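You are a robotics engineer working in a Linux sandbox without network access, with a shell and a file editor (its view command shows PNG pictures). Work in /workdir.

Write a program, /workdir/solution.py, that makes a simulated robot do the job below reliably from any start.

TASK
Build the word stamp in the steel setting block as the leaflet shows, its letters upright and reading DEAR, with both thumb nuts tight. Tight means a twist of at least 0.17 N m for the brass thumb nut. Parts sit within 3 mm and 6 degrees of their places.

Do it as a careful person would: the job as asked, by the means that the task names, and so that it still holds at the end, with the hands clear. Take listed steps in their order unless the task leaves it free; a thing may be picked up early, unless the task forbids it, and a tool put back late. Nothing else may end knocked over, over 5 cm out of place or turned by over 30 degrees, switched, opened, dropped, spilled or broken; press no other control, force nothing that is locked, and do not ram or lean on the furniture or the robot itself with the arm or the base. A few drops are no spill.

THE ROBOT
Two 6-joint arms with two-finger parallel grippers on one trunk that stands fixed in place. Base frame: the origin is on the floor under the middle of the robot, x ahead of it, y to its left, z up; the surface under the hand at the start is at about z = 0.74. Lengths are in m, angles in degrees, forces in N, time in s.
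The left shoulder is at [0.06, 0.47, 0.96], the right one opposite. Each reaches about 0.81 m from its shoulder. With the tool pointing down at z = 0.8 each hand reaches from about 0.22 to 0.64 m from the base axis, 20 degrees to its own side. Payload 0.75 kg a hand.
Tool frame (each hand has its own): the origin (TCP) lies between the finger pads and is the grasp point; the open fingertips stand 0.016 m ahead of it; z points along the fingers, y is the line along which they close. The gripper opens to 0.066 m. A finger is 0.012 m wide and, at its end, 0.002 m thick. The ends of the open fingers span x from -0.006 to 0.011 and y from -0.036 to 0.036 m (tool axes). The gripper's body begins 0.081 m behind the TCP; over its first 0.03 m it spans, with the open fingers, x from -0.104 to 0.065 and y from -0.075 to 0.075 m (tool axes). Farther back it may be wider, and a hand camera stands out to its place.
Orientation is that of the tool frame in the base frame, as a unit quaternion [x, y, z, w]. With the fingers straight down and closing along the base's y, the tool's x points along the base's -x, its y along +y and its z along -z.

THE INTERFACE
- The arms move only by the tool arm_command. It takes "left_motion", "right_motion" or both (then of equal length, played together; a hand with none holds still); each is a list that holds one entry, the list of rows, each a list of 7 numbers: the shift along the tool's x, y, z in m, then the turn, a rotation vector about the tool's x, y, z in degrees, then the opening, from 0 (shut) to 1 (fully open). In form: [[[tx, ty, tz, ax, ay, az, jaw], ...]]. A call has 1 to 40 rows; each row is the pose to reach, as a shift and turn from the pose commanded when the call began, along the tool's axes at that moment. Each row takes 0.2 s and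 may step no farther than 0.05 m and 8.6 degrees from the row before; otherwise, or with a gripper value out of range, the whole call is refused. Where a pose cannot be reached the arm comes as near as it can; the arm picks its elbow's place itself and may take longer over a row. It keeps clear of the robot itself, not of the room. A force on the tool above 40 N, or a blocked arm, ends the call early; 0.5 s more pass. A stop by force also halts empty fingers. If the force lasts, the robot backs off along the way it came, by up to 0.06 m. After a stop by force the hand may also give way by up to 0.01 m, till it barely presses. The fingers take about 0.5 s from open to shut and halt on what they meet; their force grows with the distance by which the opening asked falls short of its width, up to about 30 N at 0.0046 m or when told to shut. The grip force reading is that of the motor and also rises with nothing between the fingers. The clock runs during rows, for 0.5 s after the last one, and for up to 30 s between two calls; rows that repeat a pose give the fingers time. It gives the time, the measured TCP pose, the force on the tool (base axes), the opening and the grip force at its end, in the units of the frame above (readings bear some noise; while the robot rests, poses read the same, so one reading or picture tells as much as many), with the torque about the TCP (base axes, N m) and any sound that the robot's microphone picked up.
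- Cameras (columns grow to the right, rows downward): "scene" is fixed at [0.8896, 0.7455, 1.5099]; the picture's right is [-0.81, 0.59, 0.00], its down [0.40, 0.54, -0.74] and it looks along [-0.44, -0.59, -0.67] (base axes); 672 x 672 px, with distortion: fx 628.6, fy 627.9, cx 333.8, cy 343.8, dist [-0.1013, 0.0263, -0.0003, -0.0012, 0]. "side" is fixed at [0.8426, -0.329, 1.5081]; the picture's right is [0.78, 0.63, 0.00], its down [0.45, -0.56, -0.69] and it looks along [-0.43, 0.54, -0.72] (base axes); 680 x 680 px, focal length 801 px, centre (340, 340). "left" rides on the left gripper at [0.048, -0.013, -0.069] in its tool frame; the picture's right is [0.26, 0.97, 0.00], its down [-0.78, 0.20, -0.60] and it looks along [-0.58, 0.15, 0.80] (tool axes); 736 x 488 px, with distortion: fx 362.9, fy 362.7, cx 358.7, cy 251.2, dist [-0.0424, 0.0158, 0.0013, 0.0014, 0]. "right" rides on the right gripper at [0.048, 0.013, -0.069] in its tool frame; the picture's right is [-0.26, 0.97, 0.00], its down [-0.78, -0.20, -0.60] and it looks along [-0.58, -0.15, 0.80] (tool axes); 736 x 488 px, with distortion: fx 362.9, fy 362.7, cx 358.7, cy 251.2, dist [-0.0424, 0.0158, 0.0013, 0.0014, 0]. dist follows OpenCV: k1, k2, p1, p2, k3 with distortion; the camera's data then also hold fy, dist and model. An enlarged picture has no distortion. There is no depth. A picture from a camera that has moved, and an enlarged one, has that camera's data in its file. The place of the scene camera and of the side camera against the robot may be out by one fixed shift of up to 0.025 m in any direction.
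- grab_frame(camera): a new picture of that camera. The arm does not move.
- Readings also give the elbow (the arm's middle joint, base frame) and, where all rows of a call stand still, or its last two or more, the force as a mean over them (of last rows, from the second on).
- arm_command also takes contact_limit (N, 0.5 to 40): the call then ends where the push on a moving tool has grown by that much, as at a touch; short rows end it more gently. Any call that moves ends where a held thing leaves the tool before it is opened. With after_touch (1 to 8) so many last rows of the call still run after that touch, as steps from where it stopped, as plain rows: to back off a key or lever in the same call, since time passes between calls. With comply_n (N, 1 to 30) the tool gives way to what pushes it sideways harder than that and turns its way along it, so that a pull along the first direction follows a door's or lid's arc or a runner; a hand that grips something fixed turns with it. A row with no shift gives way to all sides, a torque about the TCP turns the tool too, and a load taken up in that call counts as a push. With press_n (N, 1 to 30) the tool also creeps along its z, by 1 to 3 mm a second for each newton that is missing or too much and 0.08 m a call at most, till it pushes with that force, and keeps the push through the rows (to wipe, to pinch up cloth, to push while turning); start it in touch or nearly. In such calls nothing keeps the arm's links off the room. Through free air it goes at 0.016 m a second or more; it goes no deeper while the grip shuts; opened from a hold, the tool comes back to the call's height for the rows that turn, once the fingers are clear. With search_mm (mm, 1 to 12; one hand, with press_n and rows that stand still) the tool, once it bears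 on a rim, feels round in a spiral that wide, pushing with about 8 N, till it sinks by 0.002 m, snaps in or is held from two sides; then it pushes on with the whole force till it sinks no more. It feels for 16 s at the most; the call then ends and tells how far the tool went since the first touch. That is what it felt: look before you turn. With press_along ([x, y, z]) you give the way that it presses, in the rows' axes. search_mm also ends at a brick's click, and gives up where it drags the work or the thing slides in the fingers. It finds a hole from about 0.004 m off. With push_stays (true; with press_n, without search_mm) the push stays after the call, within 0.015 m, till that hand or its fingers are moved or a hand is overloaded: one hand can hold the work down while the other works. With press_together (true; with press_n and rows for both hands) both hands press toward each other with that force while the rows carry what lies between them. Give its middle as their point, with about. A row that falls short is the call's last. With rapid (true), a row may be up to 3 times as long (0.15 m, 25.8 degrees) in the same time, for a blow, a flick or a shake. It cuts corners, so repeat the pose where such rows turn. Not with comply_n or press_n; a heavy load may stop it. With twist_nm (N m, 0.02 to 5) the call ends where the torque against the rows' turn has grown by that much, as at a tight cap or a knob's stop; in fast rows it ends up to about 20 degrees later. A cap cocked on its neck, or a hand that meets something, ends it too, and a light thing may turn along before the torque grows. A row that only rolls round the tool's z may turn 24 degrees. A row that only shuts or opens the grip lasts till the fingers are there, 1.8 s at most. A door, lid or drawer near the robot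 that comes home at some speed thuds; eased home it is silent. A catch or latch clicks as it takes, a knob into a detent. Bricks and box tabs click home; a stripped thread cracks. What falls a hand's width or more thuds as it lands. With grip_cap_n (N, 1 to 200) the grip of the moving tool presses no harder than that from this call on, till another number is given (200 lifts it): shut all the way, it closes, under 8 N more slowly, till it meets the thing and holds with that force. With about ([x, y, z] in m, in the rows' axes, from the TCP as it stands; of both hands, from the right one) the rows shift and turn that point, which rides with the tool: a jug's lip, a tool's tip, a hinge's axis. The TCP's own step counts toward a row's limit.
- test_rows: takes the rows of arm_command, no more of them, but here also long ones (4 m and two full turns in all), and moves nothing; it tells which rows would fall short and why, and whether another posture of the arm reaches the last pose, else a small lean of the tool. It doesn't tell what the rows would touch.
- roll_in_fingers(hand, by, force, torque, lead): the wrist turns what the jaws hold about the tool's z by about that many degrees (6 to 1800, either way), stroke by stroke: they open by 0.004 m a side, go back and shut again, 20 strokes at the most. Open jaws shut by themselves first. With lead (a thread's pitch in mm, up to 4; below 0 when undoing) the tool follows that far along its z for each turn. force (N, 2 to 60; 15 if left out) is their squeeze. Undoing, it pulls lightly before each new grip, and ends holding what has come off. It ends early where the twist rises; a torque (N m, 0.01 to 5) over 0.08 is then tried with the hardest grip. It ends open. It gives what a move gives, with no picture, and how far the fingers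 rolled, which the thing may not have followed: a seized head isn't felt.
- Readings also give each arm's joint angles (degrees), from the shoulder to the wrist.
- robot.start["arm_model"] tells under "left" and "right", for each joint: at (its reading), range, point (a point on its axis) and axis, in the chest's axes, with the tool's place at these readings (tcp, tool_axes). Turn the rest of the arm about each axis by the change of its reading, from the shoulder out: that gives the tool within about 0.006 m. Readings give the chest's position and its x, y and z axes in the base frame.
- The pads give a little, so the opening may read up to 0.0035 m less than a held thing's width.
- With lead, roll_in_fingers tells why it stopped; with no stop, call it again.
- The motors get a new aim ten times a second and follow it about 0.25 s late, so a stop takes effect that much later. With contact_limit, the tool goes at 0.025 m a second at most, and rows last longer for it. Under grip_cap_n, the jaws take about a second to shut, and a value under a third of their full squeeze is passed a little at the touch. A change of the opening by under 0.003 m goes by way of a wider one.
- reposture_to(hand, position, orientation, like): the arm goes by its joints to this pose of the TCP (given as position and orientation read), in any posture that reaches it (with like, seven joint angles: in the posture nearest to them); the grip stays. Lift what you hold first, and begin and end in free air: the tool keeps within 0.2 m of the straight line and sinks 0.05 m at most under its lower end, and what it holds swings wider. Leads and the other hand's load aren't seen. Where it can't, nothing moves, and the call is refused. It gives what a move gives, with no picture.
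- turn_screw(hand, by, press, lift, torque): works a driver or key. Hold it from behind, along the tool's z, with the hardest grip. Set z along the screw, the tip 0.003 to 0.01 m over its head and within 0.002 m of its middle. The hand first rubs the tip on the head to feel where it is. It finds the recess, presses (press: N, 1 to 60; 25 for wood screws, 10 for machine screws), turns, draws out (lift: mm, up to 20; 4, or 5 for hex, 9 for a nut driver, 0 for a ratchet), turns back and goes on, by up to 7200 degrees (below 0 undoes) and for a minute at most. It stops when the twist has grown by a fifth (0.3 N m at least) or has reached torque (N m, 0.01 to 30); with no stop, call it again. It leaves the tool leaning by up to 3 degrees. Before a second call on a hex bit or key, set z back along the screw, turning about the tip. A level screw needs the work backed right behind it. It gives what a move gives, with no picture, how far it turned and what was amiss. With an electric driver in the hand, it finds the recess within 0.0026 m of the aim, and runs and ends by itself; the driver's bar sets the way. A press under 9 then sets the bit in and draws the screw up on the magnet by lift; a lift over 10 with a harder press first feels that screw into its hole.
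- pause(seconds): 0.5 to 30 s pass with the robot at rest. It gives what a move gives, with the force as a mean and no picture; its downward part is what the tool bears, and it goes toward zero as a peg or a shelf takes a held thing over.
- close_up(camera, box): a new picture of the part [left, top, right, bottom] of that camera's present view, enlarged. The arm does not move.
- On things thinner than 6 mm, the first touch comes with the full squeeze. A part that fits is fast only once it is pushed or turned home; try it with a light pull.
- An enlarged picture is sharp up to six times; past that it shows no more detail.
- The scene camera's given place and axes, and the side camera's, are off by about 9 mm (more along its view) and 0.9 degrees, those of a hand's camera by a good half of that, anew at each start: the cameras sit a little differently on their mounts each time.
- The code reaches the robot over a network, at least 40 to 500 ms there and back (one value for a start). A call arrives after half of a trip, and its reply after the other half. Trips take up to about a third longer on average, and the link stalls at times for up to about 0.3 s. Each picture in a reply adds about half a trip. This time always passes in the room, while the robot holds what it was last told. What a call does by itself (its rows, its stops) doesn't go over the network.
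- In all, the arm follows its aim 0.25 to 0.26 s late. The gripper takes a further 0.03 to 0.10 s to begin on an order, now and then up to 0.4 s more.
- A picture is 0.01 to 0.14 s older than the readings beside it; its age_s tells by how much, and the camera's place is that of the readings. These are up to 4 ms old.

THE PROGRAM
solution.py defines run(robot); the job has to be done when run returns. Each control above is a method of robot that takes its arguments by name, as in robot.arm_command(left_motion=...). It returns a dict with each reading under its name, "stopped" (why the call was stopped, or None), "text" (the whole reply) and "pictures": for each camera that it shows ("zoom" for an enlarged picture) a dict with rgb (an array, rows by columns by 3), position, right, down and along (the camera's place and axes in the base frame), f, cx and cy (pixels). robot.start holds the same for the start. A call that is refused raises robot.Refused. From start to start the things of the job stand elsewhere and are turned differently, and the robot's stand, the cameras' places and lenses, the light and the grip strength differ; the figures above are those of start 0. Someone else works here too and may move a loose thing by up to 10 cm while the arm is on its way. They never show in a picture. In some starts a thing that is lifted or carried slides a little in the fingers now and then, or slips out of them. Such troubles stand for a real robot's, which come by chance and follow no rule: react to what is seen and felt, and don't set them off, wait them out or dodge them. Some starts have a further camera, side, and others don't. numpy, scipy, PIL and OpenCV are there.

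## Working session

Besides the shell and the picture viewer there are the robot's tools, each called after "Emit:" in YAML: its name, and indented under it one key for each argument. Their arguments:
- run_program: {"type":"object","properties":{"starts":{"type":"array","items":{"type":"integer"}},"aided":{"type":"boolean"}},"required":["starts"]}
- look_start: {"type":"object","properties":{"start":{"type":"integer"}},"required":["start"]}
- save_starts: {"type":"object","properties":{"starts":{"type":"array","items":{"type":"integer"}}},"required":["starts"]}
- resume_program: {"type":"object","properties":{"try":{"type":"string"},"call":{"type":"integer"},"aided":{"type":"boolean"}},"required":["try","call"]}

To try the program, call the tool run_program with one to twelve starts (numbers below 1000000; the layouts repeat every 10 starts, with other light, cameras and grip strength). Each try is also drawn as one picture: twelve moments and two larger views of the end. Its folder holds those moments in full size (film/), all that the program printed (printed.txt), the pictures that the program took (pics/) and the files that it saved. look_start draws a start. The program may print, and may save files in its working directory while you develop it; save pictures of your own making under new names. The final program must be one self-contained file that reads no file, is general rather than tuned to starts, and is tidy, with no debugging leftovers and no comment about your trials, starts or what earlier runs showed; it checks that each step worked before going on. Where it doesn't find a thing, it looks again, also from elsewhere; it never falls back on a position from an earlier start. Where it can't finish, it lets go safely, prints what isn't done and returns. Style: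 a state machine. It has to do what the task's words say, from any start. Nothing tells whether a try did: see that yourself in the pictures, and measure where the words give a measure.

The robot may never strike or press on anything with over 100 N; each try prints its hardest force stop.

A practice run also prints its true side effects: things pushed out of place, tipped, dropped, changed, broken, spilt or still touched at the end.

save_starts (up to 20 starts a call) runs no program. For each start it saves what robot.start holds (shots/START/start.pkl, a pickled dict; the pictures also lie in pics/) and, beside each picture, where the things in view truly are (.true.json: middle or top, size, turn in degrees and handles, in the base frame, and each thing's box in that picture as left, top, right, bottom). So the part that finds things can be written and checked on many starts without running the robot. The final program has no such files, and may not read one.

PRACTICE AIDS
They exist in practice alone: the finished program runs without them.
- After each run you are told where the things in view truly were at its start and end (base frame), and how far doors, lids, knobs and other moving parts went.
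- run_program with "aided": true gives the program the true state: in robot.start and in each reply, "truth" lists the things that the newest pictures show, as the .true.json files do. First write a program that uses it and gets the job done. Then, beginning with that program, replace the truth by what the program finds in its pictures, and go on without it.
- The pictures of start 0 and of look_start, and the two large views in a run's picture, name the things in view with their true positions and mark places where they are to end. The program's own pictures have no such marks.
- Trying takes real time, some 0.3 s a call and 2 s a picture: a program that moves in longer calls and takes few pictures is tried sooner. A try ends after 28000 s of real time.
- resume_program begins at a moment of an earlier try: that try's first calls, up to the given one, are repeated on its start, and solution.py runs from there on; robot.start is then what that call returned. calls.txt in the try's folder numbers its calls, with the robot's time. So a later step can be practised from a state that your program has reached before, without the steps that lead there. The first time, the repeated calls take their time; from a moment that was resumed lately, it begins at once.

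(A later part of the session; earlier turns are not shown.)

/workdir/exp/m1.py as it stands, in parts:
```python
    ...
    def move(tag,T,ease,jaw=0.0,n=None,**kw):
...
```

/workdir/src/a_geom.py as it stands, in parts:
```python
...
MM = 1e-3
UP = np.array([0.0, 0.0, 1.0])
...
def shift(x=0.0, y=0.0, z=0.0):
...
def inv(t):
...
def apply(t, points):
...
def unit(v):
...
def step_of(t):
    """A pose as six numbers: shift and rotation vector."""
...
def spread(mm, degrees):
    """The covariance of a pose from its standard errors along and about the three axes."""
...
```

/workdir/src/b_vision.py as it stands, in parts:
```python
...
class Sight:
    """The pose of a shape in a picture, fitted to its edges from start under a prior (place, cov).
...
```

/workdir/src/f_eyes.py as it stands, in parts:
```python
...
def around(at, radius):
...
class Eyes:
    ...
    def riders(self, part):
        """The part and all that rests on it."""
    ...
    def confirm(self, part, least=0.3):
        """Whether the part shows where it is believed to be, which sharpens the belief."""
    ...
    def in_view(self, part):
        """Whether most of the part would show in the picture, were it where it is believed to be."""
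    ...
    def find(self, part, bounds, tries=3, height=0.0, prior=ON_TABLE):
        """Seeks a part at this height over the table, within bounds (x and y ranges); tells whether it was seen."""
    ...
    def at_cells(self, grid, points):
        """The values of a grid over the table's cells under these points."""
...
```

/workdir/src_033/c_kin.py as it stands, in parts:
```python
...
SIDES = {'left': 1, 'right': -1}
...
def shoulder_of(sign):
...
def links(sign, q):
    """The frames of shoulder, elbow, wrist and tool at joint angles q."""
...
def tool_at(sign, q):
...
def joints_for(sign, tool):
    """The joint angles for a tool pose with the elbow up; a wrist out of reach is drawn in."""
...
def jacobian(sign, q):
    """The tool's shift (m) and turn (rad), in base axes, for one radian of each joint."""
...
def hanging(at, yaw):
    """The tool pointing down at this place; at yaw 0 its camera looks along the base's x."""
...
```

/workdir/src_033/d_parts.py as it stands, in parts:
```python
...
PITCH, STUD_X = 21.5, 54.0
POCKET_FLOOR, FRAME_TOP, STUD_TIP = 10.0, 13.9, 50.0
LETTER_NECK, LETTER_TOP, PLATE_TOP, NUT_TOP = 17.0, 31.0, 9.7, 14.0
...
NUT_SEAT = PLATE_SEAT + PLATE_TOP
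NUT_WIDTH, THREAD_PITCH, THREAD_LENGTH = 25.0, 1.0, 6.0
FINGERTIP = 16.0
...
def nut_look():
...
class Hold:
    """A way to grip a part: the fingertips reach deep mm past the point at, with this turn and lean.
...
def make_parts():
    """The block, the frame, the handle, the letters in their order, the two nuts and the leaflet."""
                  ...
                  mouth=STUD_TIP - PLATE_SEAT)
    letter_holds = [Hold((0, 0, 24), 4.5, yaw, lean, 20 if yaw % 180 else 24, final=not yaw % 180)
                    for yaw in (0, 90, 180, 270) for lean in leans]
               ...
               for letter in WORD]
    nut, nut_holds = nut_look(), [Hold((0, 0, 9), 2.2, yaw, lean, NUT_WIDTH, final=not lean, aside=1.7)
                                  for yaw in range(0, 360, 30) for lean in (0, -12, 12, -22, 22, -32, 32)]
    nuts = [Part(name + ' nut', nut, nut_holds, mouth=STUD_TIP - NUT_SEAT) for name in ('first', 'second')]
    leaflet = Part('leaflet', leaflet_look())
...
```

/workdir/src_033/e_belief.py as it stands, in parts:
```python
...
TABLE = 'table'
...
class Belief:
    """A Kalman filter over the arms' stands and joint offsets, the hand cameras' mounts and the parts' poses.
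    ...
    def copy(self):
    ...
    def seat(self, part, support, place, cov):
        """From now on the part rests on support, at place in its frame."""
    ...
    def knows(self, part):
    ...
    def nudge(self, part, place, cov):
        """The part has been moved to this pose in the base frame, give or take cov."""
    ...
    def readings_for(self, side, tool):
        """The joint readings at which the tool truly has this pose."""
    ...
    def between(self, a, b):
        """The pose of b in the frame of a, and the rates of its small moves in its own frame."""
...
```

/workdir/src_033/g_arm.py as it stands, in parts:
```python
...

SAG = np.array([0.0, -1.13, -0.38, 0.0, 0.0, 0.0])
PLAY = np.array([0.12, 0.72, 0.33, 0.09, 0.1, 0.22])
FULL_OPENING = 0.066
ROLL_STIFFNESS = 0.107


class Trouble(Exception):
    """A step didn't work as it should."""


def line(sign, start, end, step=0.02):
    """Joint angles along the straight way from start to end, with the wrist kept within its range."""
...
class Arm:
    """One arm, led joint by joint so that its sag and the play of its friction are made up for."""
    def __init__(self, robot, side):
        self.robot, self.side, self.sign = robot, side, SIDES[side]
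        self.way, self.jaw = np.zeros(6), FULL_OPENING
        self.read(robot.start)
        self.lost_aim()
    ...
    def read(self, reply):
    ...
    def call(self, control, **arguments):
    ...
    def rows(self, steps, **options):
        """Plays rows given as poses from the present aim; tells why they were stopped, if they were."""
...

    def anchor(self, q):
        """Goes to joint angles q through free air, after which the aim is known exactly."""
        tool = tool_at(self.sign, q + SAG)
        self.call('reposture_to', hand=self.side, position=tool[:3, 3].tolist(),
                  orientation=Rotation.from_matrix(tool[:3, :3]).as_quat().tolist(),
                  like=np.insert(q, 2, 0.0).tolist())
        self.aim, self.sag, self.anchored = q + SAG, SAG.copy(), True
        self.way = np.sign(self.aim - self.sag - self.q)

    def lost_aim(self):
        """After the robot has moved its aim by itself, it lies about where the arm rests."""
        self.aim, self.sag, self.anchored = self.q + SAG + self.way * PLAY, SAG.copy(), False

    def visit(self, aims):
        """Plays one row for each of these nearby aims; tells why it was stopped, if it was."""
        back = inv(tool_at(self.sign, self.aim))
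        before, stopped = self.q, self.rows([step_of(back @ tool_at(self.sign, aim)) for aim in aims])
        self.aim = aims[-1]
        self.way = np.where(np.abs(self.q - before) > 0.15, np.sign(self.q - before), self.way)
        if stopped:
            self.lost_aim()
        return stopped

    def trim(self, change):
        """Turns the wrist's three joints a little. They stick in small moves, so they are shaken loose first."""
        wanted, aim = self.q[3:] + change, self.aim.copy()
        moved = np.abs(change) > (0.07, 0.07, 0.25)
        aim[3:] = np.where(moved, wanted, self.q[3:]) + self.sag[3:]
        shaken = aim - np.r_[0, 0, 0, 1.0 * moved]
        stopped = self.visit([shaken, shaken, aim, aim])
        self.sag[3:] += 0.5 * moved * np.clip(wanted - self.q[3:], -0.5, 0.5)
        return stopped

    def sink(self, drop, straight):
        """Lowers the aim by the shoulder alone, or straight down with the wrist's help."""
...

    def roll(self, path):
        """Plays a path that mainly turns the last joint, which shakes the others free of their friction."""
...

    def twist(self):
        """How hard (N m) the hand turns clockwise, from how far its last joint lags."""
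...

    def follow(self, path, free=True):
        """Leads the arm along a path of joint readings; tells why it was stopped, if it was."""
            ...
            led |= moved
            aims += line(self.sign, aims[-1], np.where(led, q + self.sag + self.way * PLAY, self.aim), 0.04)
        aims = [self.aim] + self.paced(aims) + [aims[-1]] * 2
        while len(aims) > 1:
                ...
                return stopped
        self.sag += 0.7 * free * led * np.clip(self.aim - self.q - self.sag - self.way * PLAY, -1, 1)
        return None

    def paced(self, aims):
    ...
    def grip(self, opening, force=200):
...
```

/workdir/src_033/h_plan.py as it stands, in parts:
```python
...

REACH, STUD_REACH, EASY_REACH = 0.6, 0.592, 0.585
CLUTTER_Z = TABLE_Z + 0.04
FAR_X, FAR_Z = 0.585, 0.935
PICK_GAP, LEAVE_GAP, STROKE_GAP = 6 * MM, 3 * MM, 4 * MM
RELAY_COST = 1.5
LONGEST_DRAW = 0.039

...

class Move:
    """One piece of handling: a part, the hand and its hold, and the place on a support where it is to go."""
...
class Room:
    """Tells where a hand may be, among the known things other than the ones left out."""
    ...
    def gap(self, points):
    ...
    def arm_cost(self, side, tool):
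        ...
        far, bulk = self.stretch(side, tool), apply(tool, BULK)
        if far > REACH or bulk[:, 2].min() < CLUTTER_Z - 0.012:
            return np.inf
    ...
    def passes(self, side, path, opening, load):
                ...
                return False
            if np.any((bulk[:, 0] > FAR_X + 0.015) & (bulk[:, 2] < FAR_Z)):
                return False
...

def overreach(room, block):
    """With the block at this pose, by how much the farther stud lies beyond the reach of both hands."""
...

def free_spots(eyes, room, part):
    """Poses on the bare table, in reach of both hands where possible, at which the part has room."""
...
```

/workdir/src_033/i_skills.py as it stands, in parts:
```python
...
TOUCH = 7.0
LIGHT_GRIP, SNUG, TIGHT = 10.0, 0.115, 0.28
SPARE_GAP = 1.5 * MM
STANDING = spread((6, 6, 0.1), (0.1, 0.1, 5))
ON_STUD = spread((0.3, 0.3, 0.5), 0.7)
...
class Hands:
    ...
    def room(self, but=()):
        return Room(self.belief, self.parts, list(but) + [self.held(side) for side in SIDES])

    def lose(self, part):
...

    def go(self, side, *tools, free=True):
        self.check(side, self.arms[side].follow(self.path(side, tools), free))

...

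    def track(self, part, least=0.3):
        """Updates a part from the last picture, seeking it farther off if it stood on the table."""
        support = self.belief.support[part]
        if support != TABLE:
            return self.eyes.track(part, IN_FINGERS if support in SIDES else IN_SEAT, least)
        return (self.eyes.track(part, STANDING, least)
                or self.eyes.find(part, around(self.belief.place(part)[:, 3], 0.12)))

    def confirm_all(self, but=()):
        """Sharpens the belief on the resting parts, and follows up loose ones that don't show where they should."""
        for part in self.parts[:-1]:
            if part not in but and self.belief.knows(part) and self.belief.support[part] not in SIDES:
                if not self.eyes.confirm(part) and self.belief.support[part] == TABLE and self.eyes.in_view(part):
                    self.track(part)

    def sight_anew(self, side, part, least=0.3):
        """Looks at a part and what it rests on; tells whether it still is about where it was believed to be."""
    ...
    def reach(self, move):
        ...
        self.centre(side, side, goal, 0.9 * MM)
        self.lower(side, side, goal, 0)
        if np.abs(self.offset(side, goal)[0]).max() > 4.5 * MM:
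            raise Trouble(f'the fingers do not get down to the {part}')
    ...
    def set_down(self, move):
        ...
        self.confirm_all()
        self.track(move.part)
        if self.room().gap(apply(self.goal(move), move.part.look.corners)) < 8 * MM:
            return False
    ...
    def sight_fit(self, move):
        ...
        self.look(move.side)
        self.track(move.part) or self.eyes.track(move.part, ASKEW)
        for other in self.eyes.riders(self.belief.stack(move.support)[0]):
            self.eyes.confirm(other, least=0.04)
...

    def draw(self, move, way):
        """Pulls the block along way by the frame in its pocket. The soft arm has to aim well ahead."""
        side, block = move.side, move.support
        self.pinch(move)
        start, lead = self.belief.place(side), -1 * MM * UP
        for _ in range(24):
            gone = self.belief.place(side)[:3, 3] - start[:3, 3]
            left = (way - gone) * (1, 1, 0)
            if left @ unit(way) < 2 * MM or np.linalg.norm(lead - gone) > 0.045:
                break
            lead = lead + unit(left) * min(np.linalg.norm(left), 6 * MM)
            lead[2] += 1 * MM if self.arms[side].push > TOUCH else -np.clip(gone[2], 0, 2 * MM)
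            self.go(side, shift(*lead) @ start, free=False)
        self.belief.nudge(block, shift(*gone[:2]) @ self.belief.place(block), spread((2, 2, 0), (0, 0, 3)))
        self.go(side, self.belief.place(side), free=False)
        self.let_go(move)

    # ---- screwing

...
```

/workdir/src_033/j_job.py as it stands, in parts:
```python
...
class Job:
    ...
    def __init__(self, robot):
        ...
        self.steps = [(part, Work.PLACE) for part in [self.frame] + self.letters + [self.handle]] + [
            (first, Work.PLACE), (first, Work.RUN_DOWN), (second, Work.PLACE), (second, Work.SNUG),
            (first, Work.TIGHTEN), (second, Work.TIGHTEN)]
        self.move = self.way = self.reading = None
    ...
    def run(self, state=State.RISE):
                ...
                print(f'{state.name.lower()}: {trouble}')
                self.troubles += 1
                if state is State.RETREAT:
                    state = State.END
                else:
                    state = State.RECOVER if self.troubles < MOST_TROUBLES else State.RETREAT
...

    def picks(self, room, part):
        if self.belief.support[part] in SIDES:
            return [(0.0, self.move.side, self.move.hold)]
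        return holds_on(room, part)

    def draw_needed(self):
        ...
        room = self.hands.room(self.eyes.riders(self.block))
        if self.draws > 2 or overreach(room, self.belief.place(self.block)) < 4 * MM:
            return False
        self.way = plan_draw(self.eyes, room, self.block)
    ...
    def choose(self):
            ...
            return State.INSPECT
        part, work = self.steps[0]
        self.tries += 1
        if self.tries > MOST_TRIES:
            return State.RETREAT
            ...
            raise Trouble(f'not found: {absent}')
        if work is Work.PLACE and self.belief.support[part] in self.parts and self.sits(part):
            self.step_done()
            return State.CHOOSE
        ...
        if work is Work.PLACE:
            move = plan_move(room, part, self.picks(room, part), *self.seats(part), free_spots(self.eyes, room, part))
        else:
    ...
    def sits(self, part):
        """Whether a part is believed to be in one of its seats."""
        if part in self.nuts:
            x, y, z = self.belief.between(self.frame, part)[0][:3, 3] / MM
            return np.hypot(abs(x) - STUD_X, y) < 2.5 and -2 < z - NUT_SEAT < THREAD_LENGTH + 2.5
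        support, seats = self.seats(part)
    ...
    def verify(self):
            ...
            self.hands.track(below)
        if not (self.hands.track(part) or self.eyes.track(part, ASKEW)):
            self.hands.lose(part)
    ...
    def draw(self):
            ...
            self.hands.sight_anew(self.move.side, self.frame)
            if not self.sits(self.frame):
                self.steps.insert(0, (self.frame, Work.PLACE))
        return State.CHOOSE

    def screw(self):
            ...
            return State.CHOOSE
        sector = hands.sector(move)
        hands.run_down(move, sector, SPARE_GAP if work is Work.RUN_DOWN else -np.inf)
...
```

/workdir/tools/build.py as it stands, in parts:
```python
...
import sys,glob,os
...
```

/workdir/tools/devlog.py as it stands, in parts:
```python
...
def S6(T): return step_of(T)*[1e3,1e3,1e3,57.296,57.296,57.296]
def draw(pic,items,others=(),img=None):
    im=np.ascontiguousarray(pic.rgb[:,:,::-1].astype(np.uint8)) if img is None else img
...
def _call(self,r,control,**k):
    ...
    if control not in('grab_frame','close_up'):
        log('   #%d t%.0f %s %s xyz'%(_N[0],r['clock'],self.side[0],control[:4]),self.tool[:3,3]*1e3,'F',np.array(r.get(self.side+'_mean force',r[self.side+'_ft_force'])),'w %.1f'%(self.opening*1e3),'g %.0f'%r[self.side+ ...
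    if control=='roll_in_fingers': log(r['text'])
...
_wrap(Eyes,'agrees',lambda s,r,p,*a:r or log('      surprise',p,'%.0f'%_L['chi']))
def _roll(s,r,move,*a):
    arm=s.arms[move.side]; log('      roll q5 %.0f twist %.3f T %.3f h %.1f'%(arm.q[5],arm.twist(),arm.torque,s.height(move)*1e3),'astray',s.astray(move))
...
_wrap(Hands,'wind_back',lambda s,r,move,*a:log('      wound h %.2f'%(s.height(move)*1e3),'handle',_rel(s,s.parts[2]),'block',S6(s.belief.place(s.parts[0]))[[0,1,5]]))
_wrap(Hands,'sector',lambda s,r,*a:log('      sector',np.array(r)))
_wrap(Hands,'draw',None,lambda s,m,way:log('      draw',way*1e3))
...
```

```bash
cd /workdir && grep -h -o 'stopped: .*' runs/033_*/log.txt | sort | uniq -c | head; cat > /tmp/e3.py <<'EOF'
exec(open('/workdir/tools/ed.py').read())
# ---- arm
cut('g_arm.py','SAG = np.array','class Trouble','''PLAY = np.array([0.12, 0.72, 0.33, 0.09, 0.1, 0.22])
SOFT = np.array([True, False, False, True, True, True])
FULL_OPENING = 0.066
ROLL_STIFFNESS = 0.107


''')
sub('g_arm.py','''def line(sign''','''def held_up(sign, q):
    """The aim at which the joints, were they free of friction, would sag to q."""
    reach = np.linalg.norm((links(sign, q)[2][:3, 3] - shoulder_of(sign))[:2])
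    return q - (0, 1.8 * reach, 0.45, 0, 0, 0)


def line(sign''')
cut('g_arm.py','    def anchor','    def sink','''    def anchor(self, q):
        """Goes to joint angles q through free air, after which the aim is known exactly."""
        aim = held_up(self.sign, q)
        tool = tool_at(self.sign, aim)
        self.call('reposture_to', hand=self.side, position=tool[:3, 3].tolist(),
                  orientation=Rotation.from_matrix(tool[:3, :3]).as_quat().tolist(),
                  like=np.insert(q, 2, 0.0).tolist())
        self.aim, self.bias, self.anchored, self.way = aim, np.zeros(6), True, np.sign(q - self.q)

    def lost_aim(self):
        """After the robot has moved its aim by itself, it lies about where the arm rests."""
        self.aim, self.bias, self.anchored = held_up(self.sign, self.q) + self.way * PLAY, np.zeros(6), False

    def visit(self, aims, **options):
        """Plays one row for each of these nearby aims; tells why it was stopped, if it was."""
        back = inv(tool_at(self.sign, self.aim))
        before, stopped = self.q, self.rows([step_of(back @ tool_at(self.sign, aim)) for aim in aims], **options)
        self.aim = aims[-1]
        self.way = np.where(np.abs(self.q - before) > 0.15, np.sign(self.q - before), self.way)
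        if stopped:
            self.lost_aim()
        return stopped

    def trim(self, change):
        """Turns the wrist's three joints a little. They stick in small moves, so they are shaken loose first."""
        wanted, aim = self.q[3:] + change, self.aim.copy()
        moved = np.abs(change) > (0.07, 0.07, 0.25)
        aim[3:] = np.where(moved, wanted, self.q[3:]) + self.bias[3:]
        shaken = aim - np.r_[0, 0, 0, 1.0 * moved]
        stopped = self.visit([shaken, shaken, aim, aim])
        self.bias[3:] += 0.5 * moved * np.clip(wanted - self.q[3:], -0.5, 0.5)
        return stopped

''')
cut('g_arm.py','    def roll','    def twist','''    def haul(self, q):
        """Leads the arm a short way to q against a sideways load, which the soft joints go on bearing."""
        aim = np.where(SOFT, self.aim + q - self.q, held_up(self.sign, q) + np.sign(q - self.q) * PLAY)
        return self.visit([(self.aim + aim) / 2, aim, aim])

    def relax(self):
        """Takes the aim back to where the arm is, so that it no longer pulls or presses."""
        return self.visit(list(np.linspace(self.aim, held_up(self.sign, self.q), 6)[1:]))

    def roll(self, path, **options):
        """Plays a path that mainly turns the last joint.

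        That shakes all joints but the shoulder loose, so elbow and wrist make up for where it sticks.
        """
        rates, fix = jacobian(self.sign, self.q)[:3], np.zeros(6)
        fix[2:5] = np.linalg.solve(rates[:, 2:5], rates[:, 1] * np.clip(path[0][1] - self.q[1], -PLAY[1], PLAY[1]))
        return self.visit([held_up(self.sign, q) + fix for q in path[:1] + path + path[-1:]], **options)

''')
sub('g_arm.py','''    def follow(self, path, free=True):''','''    def follow(self, path):''')
sub('g_arm.py','''            aims += line(self.sign, aims[-1], np.where(led, q + self.sag + self.way * PLAY, self.aim), 0.04)
''','''            aim = held_up(self.sign, q) + self.bias + self.way * PLAY
            aims += line(self.sign, aims[-1], np.where(led, aim, self.aim), 0.04)
''')
sub('g_arm.py','''        self.sag += 0.7 * free * led * np.clip(self.aim - self.q - self.sag - self.way * PLAY, -1, 1)
        return None
''','''        miss = path[-1] - self.q
        if np.abs(miss).max() > 5:
            self.lost_aim()
            return 'it fell short'
        self.bias += 0.4 * led * np.clip(miss, -1, 1)
        return None
''')
# ---- parts
sub('d_parts.py',"20 if yaw % 180 else 24, final=not yaw % 180)","20 if yaw % 180 else 24, final=not yaw % 180, aside=3.2)")
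cut('d_parts.py',"    nut, nut_holds = nut_look()","    nuts = [Part",'''    # The first lean brings the wrist's middle over the stud, so that screwing moves the wrist's joints alone.
    nut, nut_holds = nut_look(), [Hold((0, 0, 10), 2.0, yaw, lean, NUT_WIDTH, final=abs(lean) < 1, aside=3.5)
                                  for yaw in range(0, 360, 30) for lean in (-0.94, -12, 12, -22, 22, -32, 32)]
''')
# ---- plan
sub('h_plan.py','FAR_X, FAR_Z = 0.585, 0.935\n','FAR_X, FAR_Z = 0.585, 0.935\nTRUNK_X, TRUNK_Z = 0.185, 0.85\n')
sub('h_plan.py','''class Move:''','''def at_trunk(points):
    return np.any((points[:, 0] < TRUNK_X) & (points[:, 2] < TRUNK_Z))


class Move:''')
sub('h_plan.py','if far > REACH or bulk[:, 2].min() < CLUTTER_Z - 0.012:','if far > REACH or bulk[:, 2].min() < CLUTTER_Z - 0.012 or at_trunk(bulk):')
sub('h_plan.py','if np.any((bulk[:, 0] > FAR_X + 0.015) & (bulk[:, 2] < FAR_Z)):','if np.any((bulk[:, 0] > FAR_X + 0.015) & (bulk[:, 2] < FAR_Z)) or at_trunk(bulk):')
# ---- skills
sub('i_skills.py','''LIGHT_GRIP, SNUG, TIGHT = 10.0, 0.115, 0.28
SPARE_GAP = 1.5 * MM
''','''SNUG, TIGHT = 0.13, 0.27
SPARE_GAP, PRESS = 0.8 * MM, 3 * MM
''')
sub('i_skills.py','''        return Room(self.belief, self.parts, list(but) + [self.held(side) for side in SIDES])
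''','''        carried = [part for side in SIDES if self.held(side) for part in self.eyes.riders(self.held(side))]
        return Room(self.belief, self.parts, list(but) + carried)
''')
sub('i_skills.py','''    def go(self, side, *tools, free=True):
        self.check(side, self.arms[side].follow(self.path(side, tools), free))''','''    def go(self, side, *tools):
        self.check(side, self.arms[side].follow(self.path(side, tools)))''')
cut('i_skills.py','    def track(self','    def sight_anew','''    def track(self, part, least=0.3):
        """Updates a part from the last picture; if it should show there and doesn't, it is sought farther off."""
        eyes, support = self.eyes, self.belief.support[part]
        if support == TABLE:
            return eyes.track(part, STANDING, least) or eyes.find(part, around(self.belief.place(part)[:, 3], 0.12))
        return eyes.track(part, IN_FINGERS if support in SIDES else IN_SEAT, least) or eyes.track(part, ASKEW)

    def confirm_all(self, but=()):
        """Sharpens the belief on the resting parts, and follows up loose ones that don't show where they should."""
        for part in self.parts[:-1]:
            if part not in but and self.belief.knows(part) and self.belief.support[part] not in SIDES:
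                if not self.eyes.confirm(part) and self.belief.support[part] == TABLE and self.eyes.in_view(part):
                    self.track(part)

''')
sub('i_skills.py','''        self.lower(side, side, goal, 0)
''','''        self.lower(side, side, goal, 0, beyond=-1.2 * MM)
''')
sub('i_skills.py','''        self.track(move.part) or self.eyes.track(move.part, ASKEW)
''','''        self.track(move.part)
''')
cut('i_skills.py','    def draw','    # ---- screwing','''    def draw(self, move, way):
        """Pulls the block along way by the frame in its pocket, step by step, with the hand kept upright."""
        side, arm, block = move.side, self.arms[move.side], move.support
        self.pinch(move)
        start = self.belief.place(side)
        for _ in range(40):
            gone = (self.belief.place(side) - start)[:3, 3] * (1, 1, 0)
            if (way - gone) @ unit(way) < 2 * MM or np.abs(arm.aim - arm.q).max() > 12:
                break
            goal = shift(*gone + 4 * MM * unit(way - gone) - PRESS * UP) @ start
            self.check(side, arm.haul(self.belief.readings_for(side, goal)))
        self.belief.nudge(block, shift(*gone) @ self.belief.place(block), spread((2, 2, 0), (0, 0, 3)))
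        self.check(side, arm.relax())
        self.let_go(move)

''')
cut('i_skills.py','    def roll(self',None,'''    def roll(self, move, level, angle, pace=20.0, **options):
        """Rolls the hand round the stud to angle, as for a nut this high over its seat; tells why it was stopped."""
        side, arm, nut = move.side, self.arms[move.side], raised(self.goal(move), level)
        angles = np.linspace(arm.aim[5], angle, int(abs(angle - arm.aim[5]) / pace) + 2)
        tools = rolled(self.belief, side, nut, move.hold, angles)
        return arm.roll([self.belief.readings_for(side, tool) for tool in tools], **options)

    def wind_back(self, move, first, last):
        """Opens the fingers a little and brings them round the nut to where a stroke begins."""
        side, arm = move.side, self.arms[move.side]
        arm.grip(move.hold.width + 2 * STROKE_GAP)
        for _ in range(6):
            self.check(side, self.roll(move, self.height(move), first))
            if abs(self.astray(move)[2]) < 3.6:
                self.look(side)
                self.confirm_all(but=[move.part])
                if not self.track(move.part) or np.linalg.norm(self.offset(move.part, self.goal(move))[0][:2]) > 2.5 * MM:
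                    raise Trouble(f'the {move.part} is not on its stud')
                x, y, z = self.astray(move)
                if abs(x) < 2.8 and abs(y) < 2.5 and abs(z) < 3.8:
                    return
            self.check(side, self.roll(move, self.height(move), first + np.clip(last - first, -50, 50)))
        raise Trouble(f'the fingers do not come to rest round the {move.part}')

    def stroke(self, move, angles, pace, twist):
        """Turns the gripped nut through angles, bearing down on it; tells whether it took this twist on the way."""
        arm, height = self.arms[move.side], self.height(move)
        before, level = arm.q[5], height + self.astray(move)[2] * MM - PRESS
        for angle in angles:
            stopped = self.roll(move, level, angle, pace, twist_nm=max(twist - max(arm.twist(), 0), 0.06))
            if np.linalg.norm(self.astray(move)[:2]) > 7 or 'force' in (stopped or ''):
                raise Trouble(f'the hand was pushed off the {move.part}')
            met = bool(stopped) or arm.twist() > twist
            if met:
                break
        turns = abs(arm.q[5] - before) / 360
        lower = min(turns * THREAD_PITCH * MM, height + 0.5 * MM)
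        self.belief.nudge(move.part, raised(self.belief.place(move.part), -lower), spread((0, 0, 0.3 * turns), 0))
        return met

    def start_thread(self, move):
        """Turns the held nut on the end of its thread, so that it takes, and lets go."""
        place = inv(self.goal(move)) @ self.belief.place(move.part)
        self.belief.seat(move.part, move.support, raised(move.place, np.clip(place[2, 3], 4 * MM, 8 * MM)), ON_STUD)
        self.stroke(move, self.sector(move)[1:], 15, SNUG)
        self.let_go(move)

    def run_down(self, move):
        """Spins the nut down till it is just short of the plate."""
        first, last = self.sector(move)
        for _ in range(int(360 * (THREAD_LENGTH / THREAD_PITCH + 3) / abs(last - first)) + 1):
            left = 360 * (self.height(move) - SPARE_GAP) / (THREAD_PITCH * MM)
            if left < 60:
                return
            self.wind_back(move, first, last)
            self.pinch(move)
            if self.stroke(move, [first + np.clip(last - first, -left, left)], 20, SNUG):
                return
        raise Trouble(f'the {move.part} does not come down')

    def tighten(self, move, twist):
        """Turns the nut on slowly till it takes this twist."""
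        first, last = self.sector(move)
        for _ in range(int(360 * 3.5 / abs(last - first)) + 1):
            self.wind_back(move, first, last)
            self.pinch(move)
            if self.stroke(move, np.linspace(first, last, int(abs(last - first) / 40) + 2)[1:], 3, twist):
                return
        raise Trouble(f'the {move.part} does not take a twist of {twist} N m')
''')
# ---- job
sub('j_job.py','''            (first, Work.PLACE), (first, Work.RUN_DOWN), (second, Work.PLACE), (second, Work.SNUG),
            (first, Work.TIGHTEN), (second, Work.TIGHTEN)]''','''            (first, Work.PLACE), (first, Work.RUN_DOWN), (second, Work.PLACE), (second, Work.RUN_DOWN),
            (second, Work.SNUG), (first, Work.TIGHTEN), (second, Work.TIGHTEN)]''')
cut('j_job.py','        sector = hands.sector(move)','        self.step_done()','''        if work is Work.RUN_DOWN:
            hands.run_down(move)
        else:
            hands.tighten(move, TIGHT if work is Work.TIGHTEN else SNUG)
        hands.let_go(move)
''')
sub('j_job.py','if not (self.hands.track(part) or self.eyes.track(part, ASKEW)):','if not self.hands.track(part):')
sub('j_job.py','''            if not self.sits(self.frame):
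                self.steps.insert(0, (self.frame, Work.PLACE))
''','')
sub('j_job.py','''        part, work = self.steps[0]
        self.tries += 1
''','''        for part in reversed(self.placed):
            if (part, Work.PLACE) not in self.steps and not self.sits(part):
                self.steps.insert(0, (part, Work.PLACE))
        part, work = self.steps[0]
        self.tries += 1
''')
sub('j_job.py','''        if work is Work.PLACE and self.belief.support[part] in self.parts and self.sits(part):''','''        if work is Work.PLACE and self.sits(part):''')
sub('j_job.py','''        """Whether a part is believed to be in one of its seats."""
''','''        """Whether a part is believed to be in one of its seats."""
        if self.belief.support.get(part) not in self.parts:
            return False
''')
sub('j_job.py','''    def picks(self, room, part):
        if self.belief.support[part] in SIDES:
            return [(0.0, self.move.side, self.move.hold)]
        return holds_on(room, part)''','''    def picks(self, part):
        if self.belief.support[part] in SIDES:
            return [(0.0, self.move.side, self.move.hold)]
        return holds_on(self.hands.room([part]), part)''')
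sub('j_job.py','self.picks(room, part)','self.picks(part)')
sub('j_job.py','''        for part in reversed(self.placed):
            if (part, Work.PLACE) not in self.steps and not self.sits(part):
                self.steps.insert(0, (part, Work.PLACE))
''','''        if (self.frame, Work.PLACE) not in self.steps and not self.sits(self.frame):
            self.steps.insert(0, (self.frame, Work.PLACE))
''')
sub('j_job.py','''                self.troubles += 1
''','''                self.troubles += 1
                if state in (State.PICK, State.SET_DOWN, State.INSERT, State.DRAW):
                    self.move.hold.cost += 0.5
''')
EOF
python /tmp/e3.py
python - <<'EOF'
s=open('/workdir/tools/devlog.py').read()
i=s.index('def _roll('); j=s.index("_wrap(Hands,'sector'")
s=s[:i]+'''def _roll(s,r,move,level,angle,pace=20,**k):
    arm=s.arms[move.side]; log('      roll%s q5 %.0f twist %.3f T %.3f Fz %.0f h %.1f lvl %.1f'%('*' if k else '',arm.q[5],arm.twist(),arm.torque,arm.push,s.height(move)*1e3,level*1e3),'astray',s.astray(move).round(1),'lag',(arm.aim-arm.q)[1:3],r or '')
_wrap(Hands,'roll',_roll)
_wrap(Hands,'wind_back',lambda s,r,move,*a:log('      wound h %.2f gap %.2f'%(s.height(move)*1e3,s.belief.between(s.parts[2],move.part)[0][2,3]*1e3-PLATE_TOP),'handle',_rel(s,s.parts[2]),'block',S6(s.belief.place(s.parts[0]))[[0,1,5]]))
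_wrap(Arm,'haul',lambda s,r,q:log('      haul lag',s.aim-s.q,'miss',q-s.q))
_FL=open('follow.txt','w')
_wrap(Arm,'follow',lambda s,r,path:_FL.write(' '.join('%.3f'%v for v in np.r_[s.sign,s.anchored,len(path),s.q,path[-1]-s.q,s.aim-held_up(s.sign,s.q),s.way,(s.tool-tool_at(s.sign,path[-1]))[:3,3]*1e3])+'\\n') and _FL.flush())
MOST_TROUBLES=7
'''+s[j:]
s=s.replace("if 'sound' in l or 'heard' in l]","if 'sound' in l or 'heard' in l or 'short' in l]")
open('/workdir/tools/devlog.py','w').write(s)
EOF
cat > exp/x_big.py <<'EOF'
def _run(robot):
    arm=Arm(robot,'left'); other=Arm(robot,'right')
    other.anchor(joints_for(-1, raised(other.tool, max(0.0, 1.07 - other.tool[2, 3])))); other.anchor(joints_for(-1,PARKING['right']))
    arm.anchor(joints_for(1, raised(arm.tool, max(0.0, 1.07 - arm.tool[2, 3]))))
    hold=make_parts()[7].holds[0]; B=Belief([]); nut=shift(.46,.055,.88)
    q0=joints_for(1,nut@hold.tool); arm.anchor(joints_for(1,raised(nut@hold.tool,.03))); arm.follow(line(1,arm.q,q0))
    for k in range(12):
        a=(-160,160)[k%2]; ang=np.linspace(arm.aim[5],a,int(abs(a-arm.aim[5])/20)+2); tools=rolled(B,'left',nut,hold,ang)
        try: s=arm.roll([joints_for(1,t) for t in tools])
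        except Trouble as t: log('REF',t); break
        log('RES',a,s,'q5 %.1f'%arm.q[5],'lag',arm.aim-arm.q,'err',(arm.tool-tools[-1])[:3,3]*1e3,'t',arm.reply['clock'])
EOF
python tools/build.py z tools/devlog.py exp/x_big.py
```

```text
      2 stopped: stopped in row 11 (right hand): the held thing left the tool; the commanded pose is now the measured one
      2 stopped: stopped in row 12 (left hand): the force on the tool passed its limit at 40 N (the readings are from after the stop); the commanded pose is now the measured one
      2 stopped: stopped in row 12 (left hand): the held thing left the tool; the commanded pose is now the measured one
      6 stopped: stopped in row 6 (left hand): the held thing left the tool; the commanded pose is now the measured one
2194 lines
```

Emit:
run_program:
  starts: [100]

```text
start 100: the program ran to its end; ended at 66 s after 17 calls; force stops 0; side effects: none; picture: runs/039_start100/film.png
truly, at the start (base frame, m): steel setting block middle [0.481, 0.105, 0.748], turned -102.0 degrees; letter frame middle [0.368, 0.099, 0.765], turned 87.0 degrees; letter block middle [0.478, 0.227, 0.756], turned -171.0 degrees; letter block middle [0.331, -0.166, 0.756], turned -86.0 degrees; letter block middle [0.314, 0.216, 0.756], turned 6.0 degrees; letter block middle [0.297, -0.02, 0.756], turned -150.0 degrees; red stamp handle middle [0.493, -0.062, 0.768], turned 17.0 degrees; brass thumb nut middle [0.442, -0.136, 0.747], turned -88.0 degrees; brass thumb nut middle [0.289, 0.085, 0.747], turned -176.0 degrees; teal cipher disc middle [0.39, -0.205, 0.746], turned 12.0 degrees; white end cap middle [0.315, -0.215, 0.75], turned 90.0 degrees; stamp leaflet middle [0.39, 0.479, 0.873], turned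 -90.0 degrees; yellow cipher disc middle [0.47, -0.205, 0.746], turned 137.0 degrees; pencil middle [0.621, -0.04, 0.827], turned 91.0 degrees; colored pencil middle [0.621, -0.031, 0.826], turned 90.0 degrees; colored pencil middle [0.621, -0.023, 0.827], turned 89.0 degrees
truly, at the end (base frame, m): steel setting block middle [0.481, 0.105, 0.748], turned -102.0 degrees; letter frame middle [0.368, 0.099, 0.765], turned 87.0 degrees; letter block middle [0.478, 0.227, 0.756], turned -171.0 degrees; letter block middle [0.331, -0.166, 0.756], turned -86.0 degrees; letter block middle [0.314, 0.216, 0.756], turned 6.0 degrees; letter block middle [0.297, -0.02, 0.756], turned -150.0 degrees; red stamp handle middle [0.493, -0.062, 0.768], turned 17.0 degrees; brass thumb nut middle [0.442, -0.136, 0.747], turned -88.0 degrees; brass thumb nut middle [0.289, 0.085, 0.747], turned -176.0 degrees; tape spool middle [0.617, 0.061, 0.784], turned 160.0 degrees; tape roll middle [0.621, 0.06, 0.783], turned 160.0 degrees; colored pencil middle [0.621, -0.023, 0.827], turned 89.0 degrees; colored pencil middle [0.621, -0.031, 0.826], turned 90.0 degrees; pencil middle [0.621, -0.04, 0.827], turned 91.0 degrees; tape dispenser middle [0.618, 0.061, 0.768], turned 160.0 degrees; pencil pot middle [0.639, -0.031, 0.788], turned 90.0 degrees
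truly, parts that move: ink pad lid turns from 0 (shut) to 178 (open) degrees: 178 at the start, 178 to 178 on the way, 178 at the end
```

```bash
cd /workdir && grep -v '^   #' runs/039_start100/log.txt | cut -c1-250; cat runs/039_start100/follow.txt
```

```text
RES -160 None q5 -159.7 lag [-0.05 -2.15 -0.54  0.14  0.23 -0.31] err [ 0.14 -0.13 -4.36] t 12.8
RES 160 None q5 159.9 lag [-0.02 -1.78 -0.03 -0.11 -0.21  0.13] err [ 0.03 -0.79  1.94] t 17.5
RES -160 None q5 -160.0 lag [-0.03 -1.79 -0.06 -0.27 -0.2   0.05] err [-0.46 -1.23  1.74] t 22.4
RES 160 None q5 159.9 lag [-0.   -1.42 -0.41  0.03 -0.12  0.15] err [0.13 0.01 3.64] t 27.1
RES -160 None q5 -159.7 lag [-0.02 -1.52 -1.65  0.02  0.68 -0.28] err [-1.26  1.07 -7.26] t 31.9
RES 160 None q5 159.9 lag [-0.02 -1.54  1.41  0.05 -1.1   0.14] err [ 1.33 -1.39  9.44] t 36.6
RES -160 None q5 -159.4 lag [-0.01 -1.4  -1.25 -0.15  0.47 -0.51] err [-0.96  0.07 -2.76] t 41.5
RES 160 None q5 159.7 lag [ 0.01 -1.46  0.08  0.22 -0.08  0.33] err [ 1.53 -0.39  2.14] t 46.1
RES -160 None q5 -159.9 lag [ 0.01 -1.31 -1.07 -0.3   0.62 -0.02] err [-0.46 -0.93 -1.66] t 51.1
RES 160 None q5 159.7 lag [-0.   -1.25 -0.21  0.25  0.15  0.32] err [ 1.53 -0.39  1.74] t 55.8
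RES -160 None q5 -159.8 lag [-0.   -1.22 -0.21 -0.34 -0.07 -0.18] err [-0.46 -1.23  1.64] t 60.8
RES 160 None q5 159.9 lag [-0.   -1.29 -0.77  0.12  0.22  0.15] err [ 0.03  0.51 -2.36] t 65.4
1.000 1.000 2.000 46.090 55.028 32.080 -0.480 93.225 46.179 -0.035 -1.515 1.863 -0.197 -1.334 -0.150 -0.035 -2.229 2.193 -0.287 -1.434 0.070 1.000 -1.000 1.000 -1.000 -1.000 1.000 -0.870 -0.600 -5.556
```

```bash
cd /workdir && cat > /tmp/e4.py <<'EOF'
exec(open('/workdir/tools/ed.py').read())
sub('h_plan.py','REACH, STUD_REACH, EASY_REACH = 0.6, 0.592, 0.585','REACH, STUD_REACH, EASY_REACH, STEADY_REACH = 0.6, 0.596, 0.585, 0.568')
sub('h_plan.py','LONGEST_DRAW = 0.039','LONGEST_DRAW = 0.04')
cut('h_plan.py','def overreach','def free_spots','''def stud_stretch(room, block):
    """With the block at this pose, how far the nearer arm has to stretch for the farther stud."""
    top = (POCKET_FLOOR + NUT_SEAT + FINGERTIP + NUT_TOP / 2) * MM
    tools = [hanging(apply(block, (end * STUD_X * MM, 0, top)), 0) for end in (-1, 1)]
    return max(min(room.stretch(side, tool) for side in SIDES) for tool in tools)


def plan_draw(eyes, room, block):
    """A short shift over the bare table that brings the block's studs to where an arm is steady, or None."""
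    place, options = room.belief.place(block), []
    limit = min(STUD_REACH, stud_stretch(room, place) - 8 * MM)
    rim = apply(place, [np.add(a, share * np.subtract(b, a)) * MM
                        for a, b in rectangle(160, 62, 8) for share in np.linspace(0, 1, 20)])
    for yaw, length in itertools.product(np.radians(np.arange(90, 271, 7.5)), np.arange(0.012, 0.12, 0.004)):
        heading = np.array([np.cos(yaw), np.sin(yaw), 0])
        far = stud_stretch(room, shift(*length * heading) @ place)
        if far < limit:
            swept = np.vstack([rim + heading * way for way in np.linspace(4 * MM, length + 4 * MM, 8)])
            cost = length + 3 * max(0.0, far - STEADY_REACH) + 10 * max(0.0, length - LONGEST_DRAW)
            options.append((cost + 0.2 * np.mean(~eyes.at_cells(eyes.bare, swept)), length * heading, swept))
    return next((way for _, way, swept in cheapest(options) if room.gap(swept) > 3 * MM), None)


''')
sub('j_job.py','''        if self.draws > 2 or overreach(room, self.belief.place(self.block)) < 4 * MM:
            return False''','''        if self.draws > 2 or stud_stretch(room, self.belief.place(self.block)) < (STUD_REACH if self.draws else 0.581):
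            return False''')
sub('g_arm.py','''        """After the robot has moved its aim by itself, it lies about where the arm rests."""
''','''        """After the robot has moved its aim by itself, the arm has sagged as far under it as friction lets it."""
        self.way = np.array([0.0, 1.0, 1.0, 0.0, 0.0, 0.0])
''')
sub('g_arm.py','''        self.way, self.jaw = np.zeros(6), FULL_OPENING
''','''        self.jaw = FULL_OPENING
''')
sub('i_skills.py',"""> 7 or 'force' in (stopped or ''):""","""> 7 or 'force on' in (stopped or '') or 'left the' in (stopped or ''):""")
EOF
python /tmp/e4.py; cat exp/t_plan3.py
```

```text
exec(open('/workdir/tools/dev.py').read())
for s in range(10):
    T=layout(s); E=Eyes(PARTS,{}); B=E.belief; E.bare[:]=True
    for p,t in zip(PARTS,T): B.seat(p,TABLE,shift(z=-.74)@t,spread(0,0))
    if len(T)<10: print('no leaflet')
    block,frame,handle=PARTS[:3]
    B.seat(frame,block,shift(z=.01),spread(0,0))
    t=time.time(); room=Room(B,PARTS,[block,frame]); o=overreach(room,B.place(block)); way=plan_draw(E,room,block) if o>.006 else np.zeros(3)
    print(s,'over %.1f'%(o*1e3),None if way is None else way*1e3,'%.1fs'%(time.time()-t),end=' ')
    if way is None:
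        way=plan_draw(E,Room(B,PARTS,PARTS[:7]),block); print('later',way*1e3,end=' ')
    B.nudge(block,shift(*way)@B.place(block),spread(0,0))
    for i,p in enumerate(PARTS[3:7]): B.seat(p,frame,shift((i-1.5)*.0215,0,-.0031),spread(0,0))
    B.seat(handle,frame,shift(z=.0279),spread(0,0))
    for end in(-1,1):
        t=time.time(); room=Room(B,PARTS,PARTS[7:9]); m=plan_screwing(room,PARTS[7],frame,shift(end*.054,0,.0376))
        print(m and (m.side,np.round(room.sector(m.side,B.place(frame)@m.place,m.hold)).tolist()),'%.1fs'%(time.time()-t),end=' ')
    print()
```

```bash
cd /workdir && sed -i 's/o=overreach(room,B.place(block)); way=plan_draw(E,room,block) if o>.006/o=stud_stretch(room,B.place(block)); way=plan_draw(E,room,block) if o>.581/' exp/t_plan3.py && sed -i "s/    B.nudge(block,shift(\*way)@B.place(block),spread(0,0))/    B.nudge(block,shift(*way)@B.place(block),spread(0,0)); print('-> %.0f'%(stud_stretch(room,B.place(block))*1e3),end=' ')/" exp/t_plan3.py && python exp/t_plan3.py
```

```text
0 over 587.4 [-12.18  15.87   0.  ] 0.5s -> 568 ('left', [3.0, -157.0]) 0.5s ('left', [153.0, -157.0]) 0.9s 
1 over 574.6 [0. 0. 0.] 0.0s -> 575 ('left', [153.0, -157.0]) 0.9s ('left', [163.0, -167.0]) 1.1s 
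2 over 620.2 [-28.28  28.28   0.  ] 0.6s -> 580 ('left', [155.0, -155.0]) 1.0s ('left', [164.0, -156.0]) 1.4s 
no leaflet
3 over 624.9 [-24.35  31.73   0.  ] 0.6s -> 585 ('left', [161.0, -159.0]) 1.3s ('left', [162.0, -158.0]) 1.3s 
no leaflet
4 over 625.6 [-28.28  28.28   0.  ] 0.6s -> 586 ('left', [159.0, -161.0]) 1.3s ('left', [167.0, -163.0]) 1.5s 
no leaflet
5 over 550.1 [0. 0. 0.] 0.0s -> 550 ('left', [162.0, -158.0]) 1.0s ('left', [162.0, -168.0]) 1.1s 
no leaflet
6 over 620.6 [-28.28  28.28   0.  ] 0.4s -> 581 ('left', [155.0, -155.0]) 0.8s ('left', [160.0, -160.0]) 0.8s 
7 over 609.1 [-36.96  15.31   0.  ] 0.3s -> 573 ('right', [-154.0, 156.0]) 0.8s ('left', [158.0, -162.0]) 0.8s 
8 over 506.6 [0. 0. 0.] 0.0s -> 507 ('left', [162.0, -158.0]) 0.7s ('left', [165.0, -155.0]) 0.8s 
9 over 532.8 [0. 0. 0.] 0.0s -> 533 ('left', [161.0, -159.0]) 0.8s ('left', [162.0, -168.0]) 1.0s 
```

```bash
cd /workdir
python tools/build.py z tools/devlog.py
```

```text
2181 lines
```

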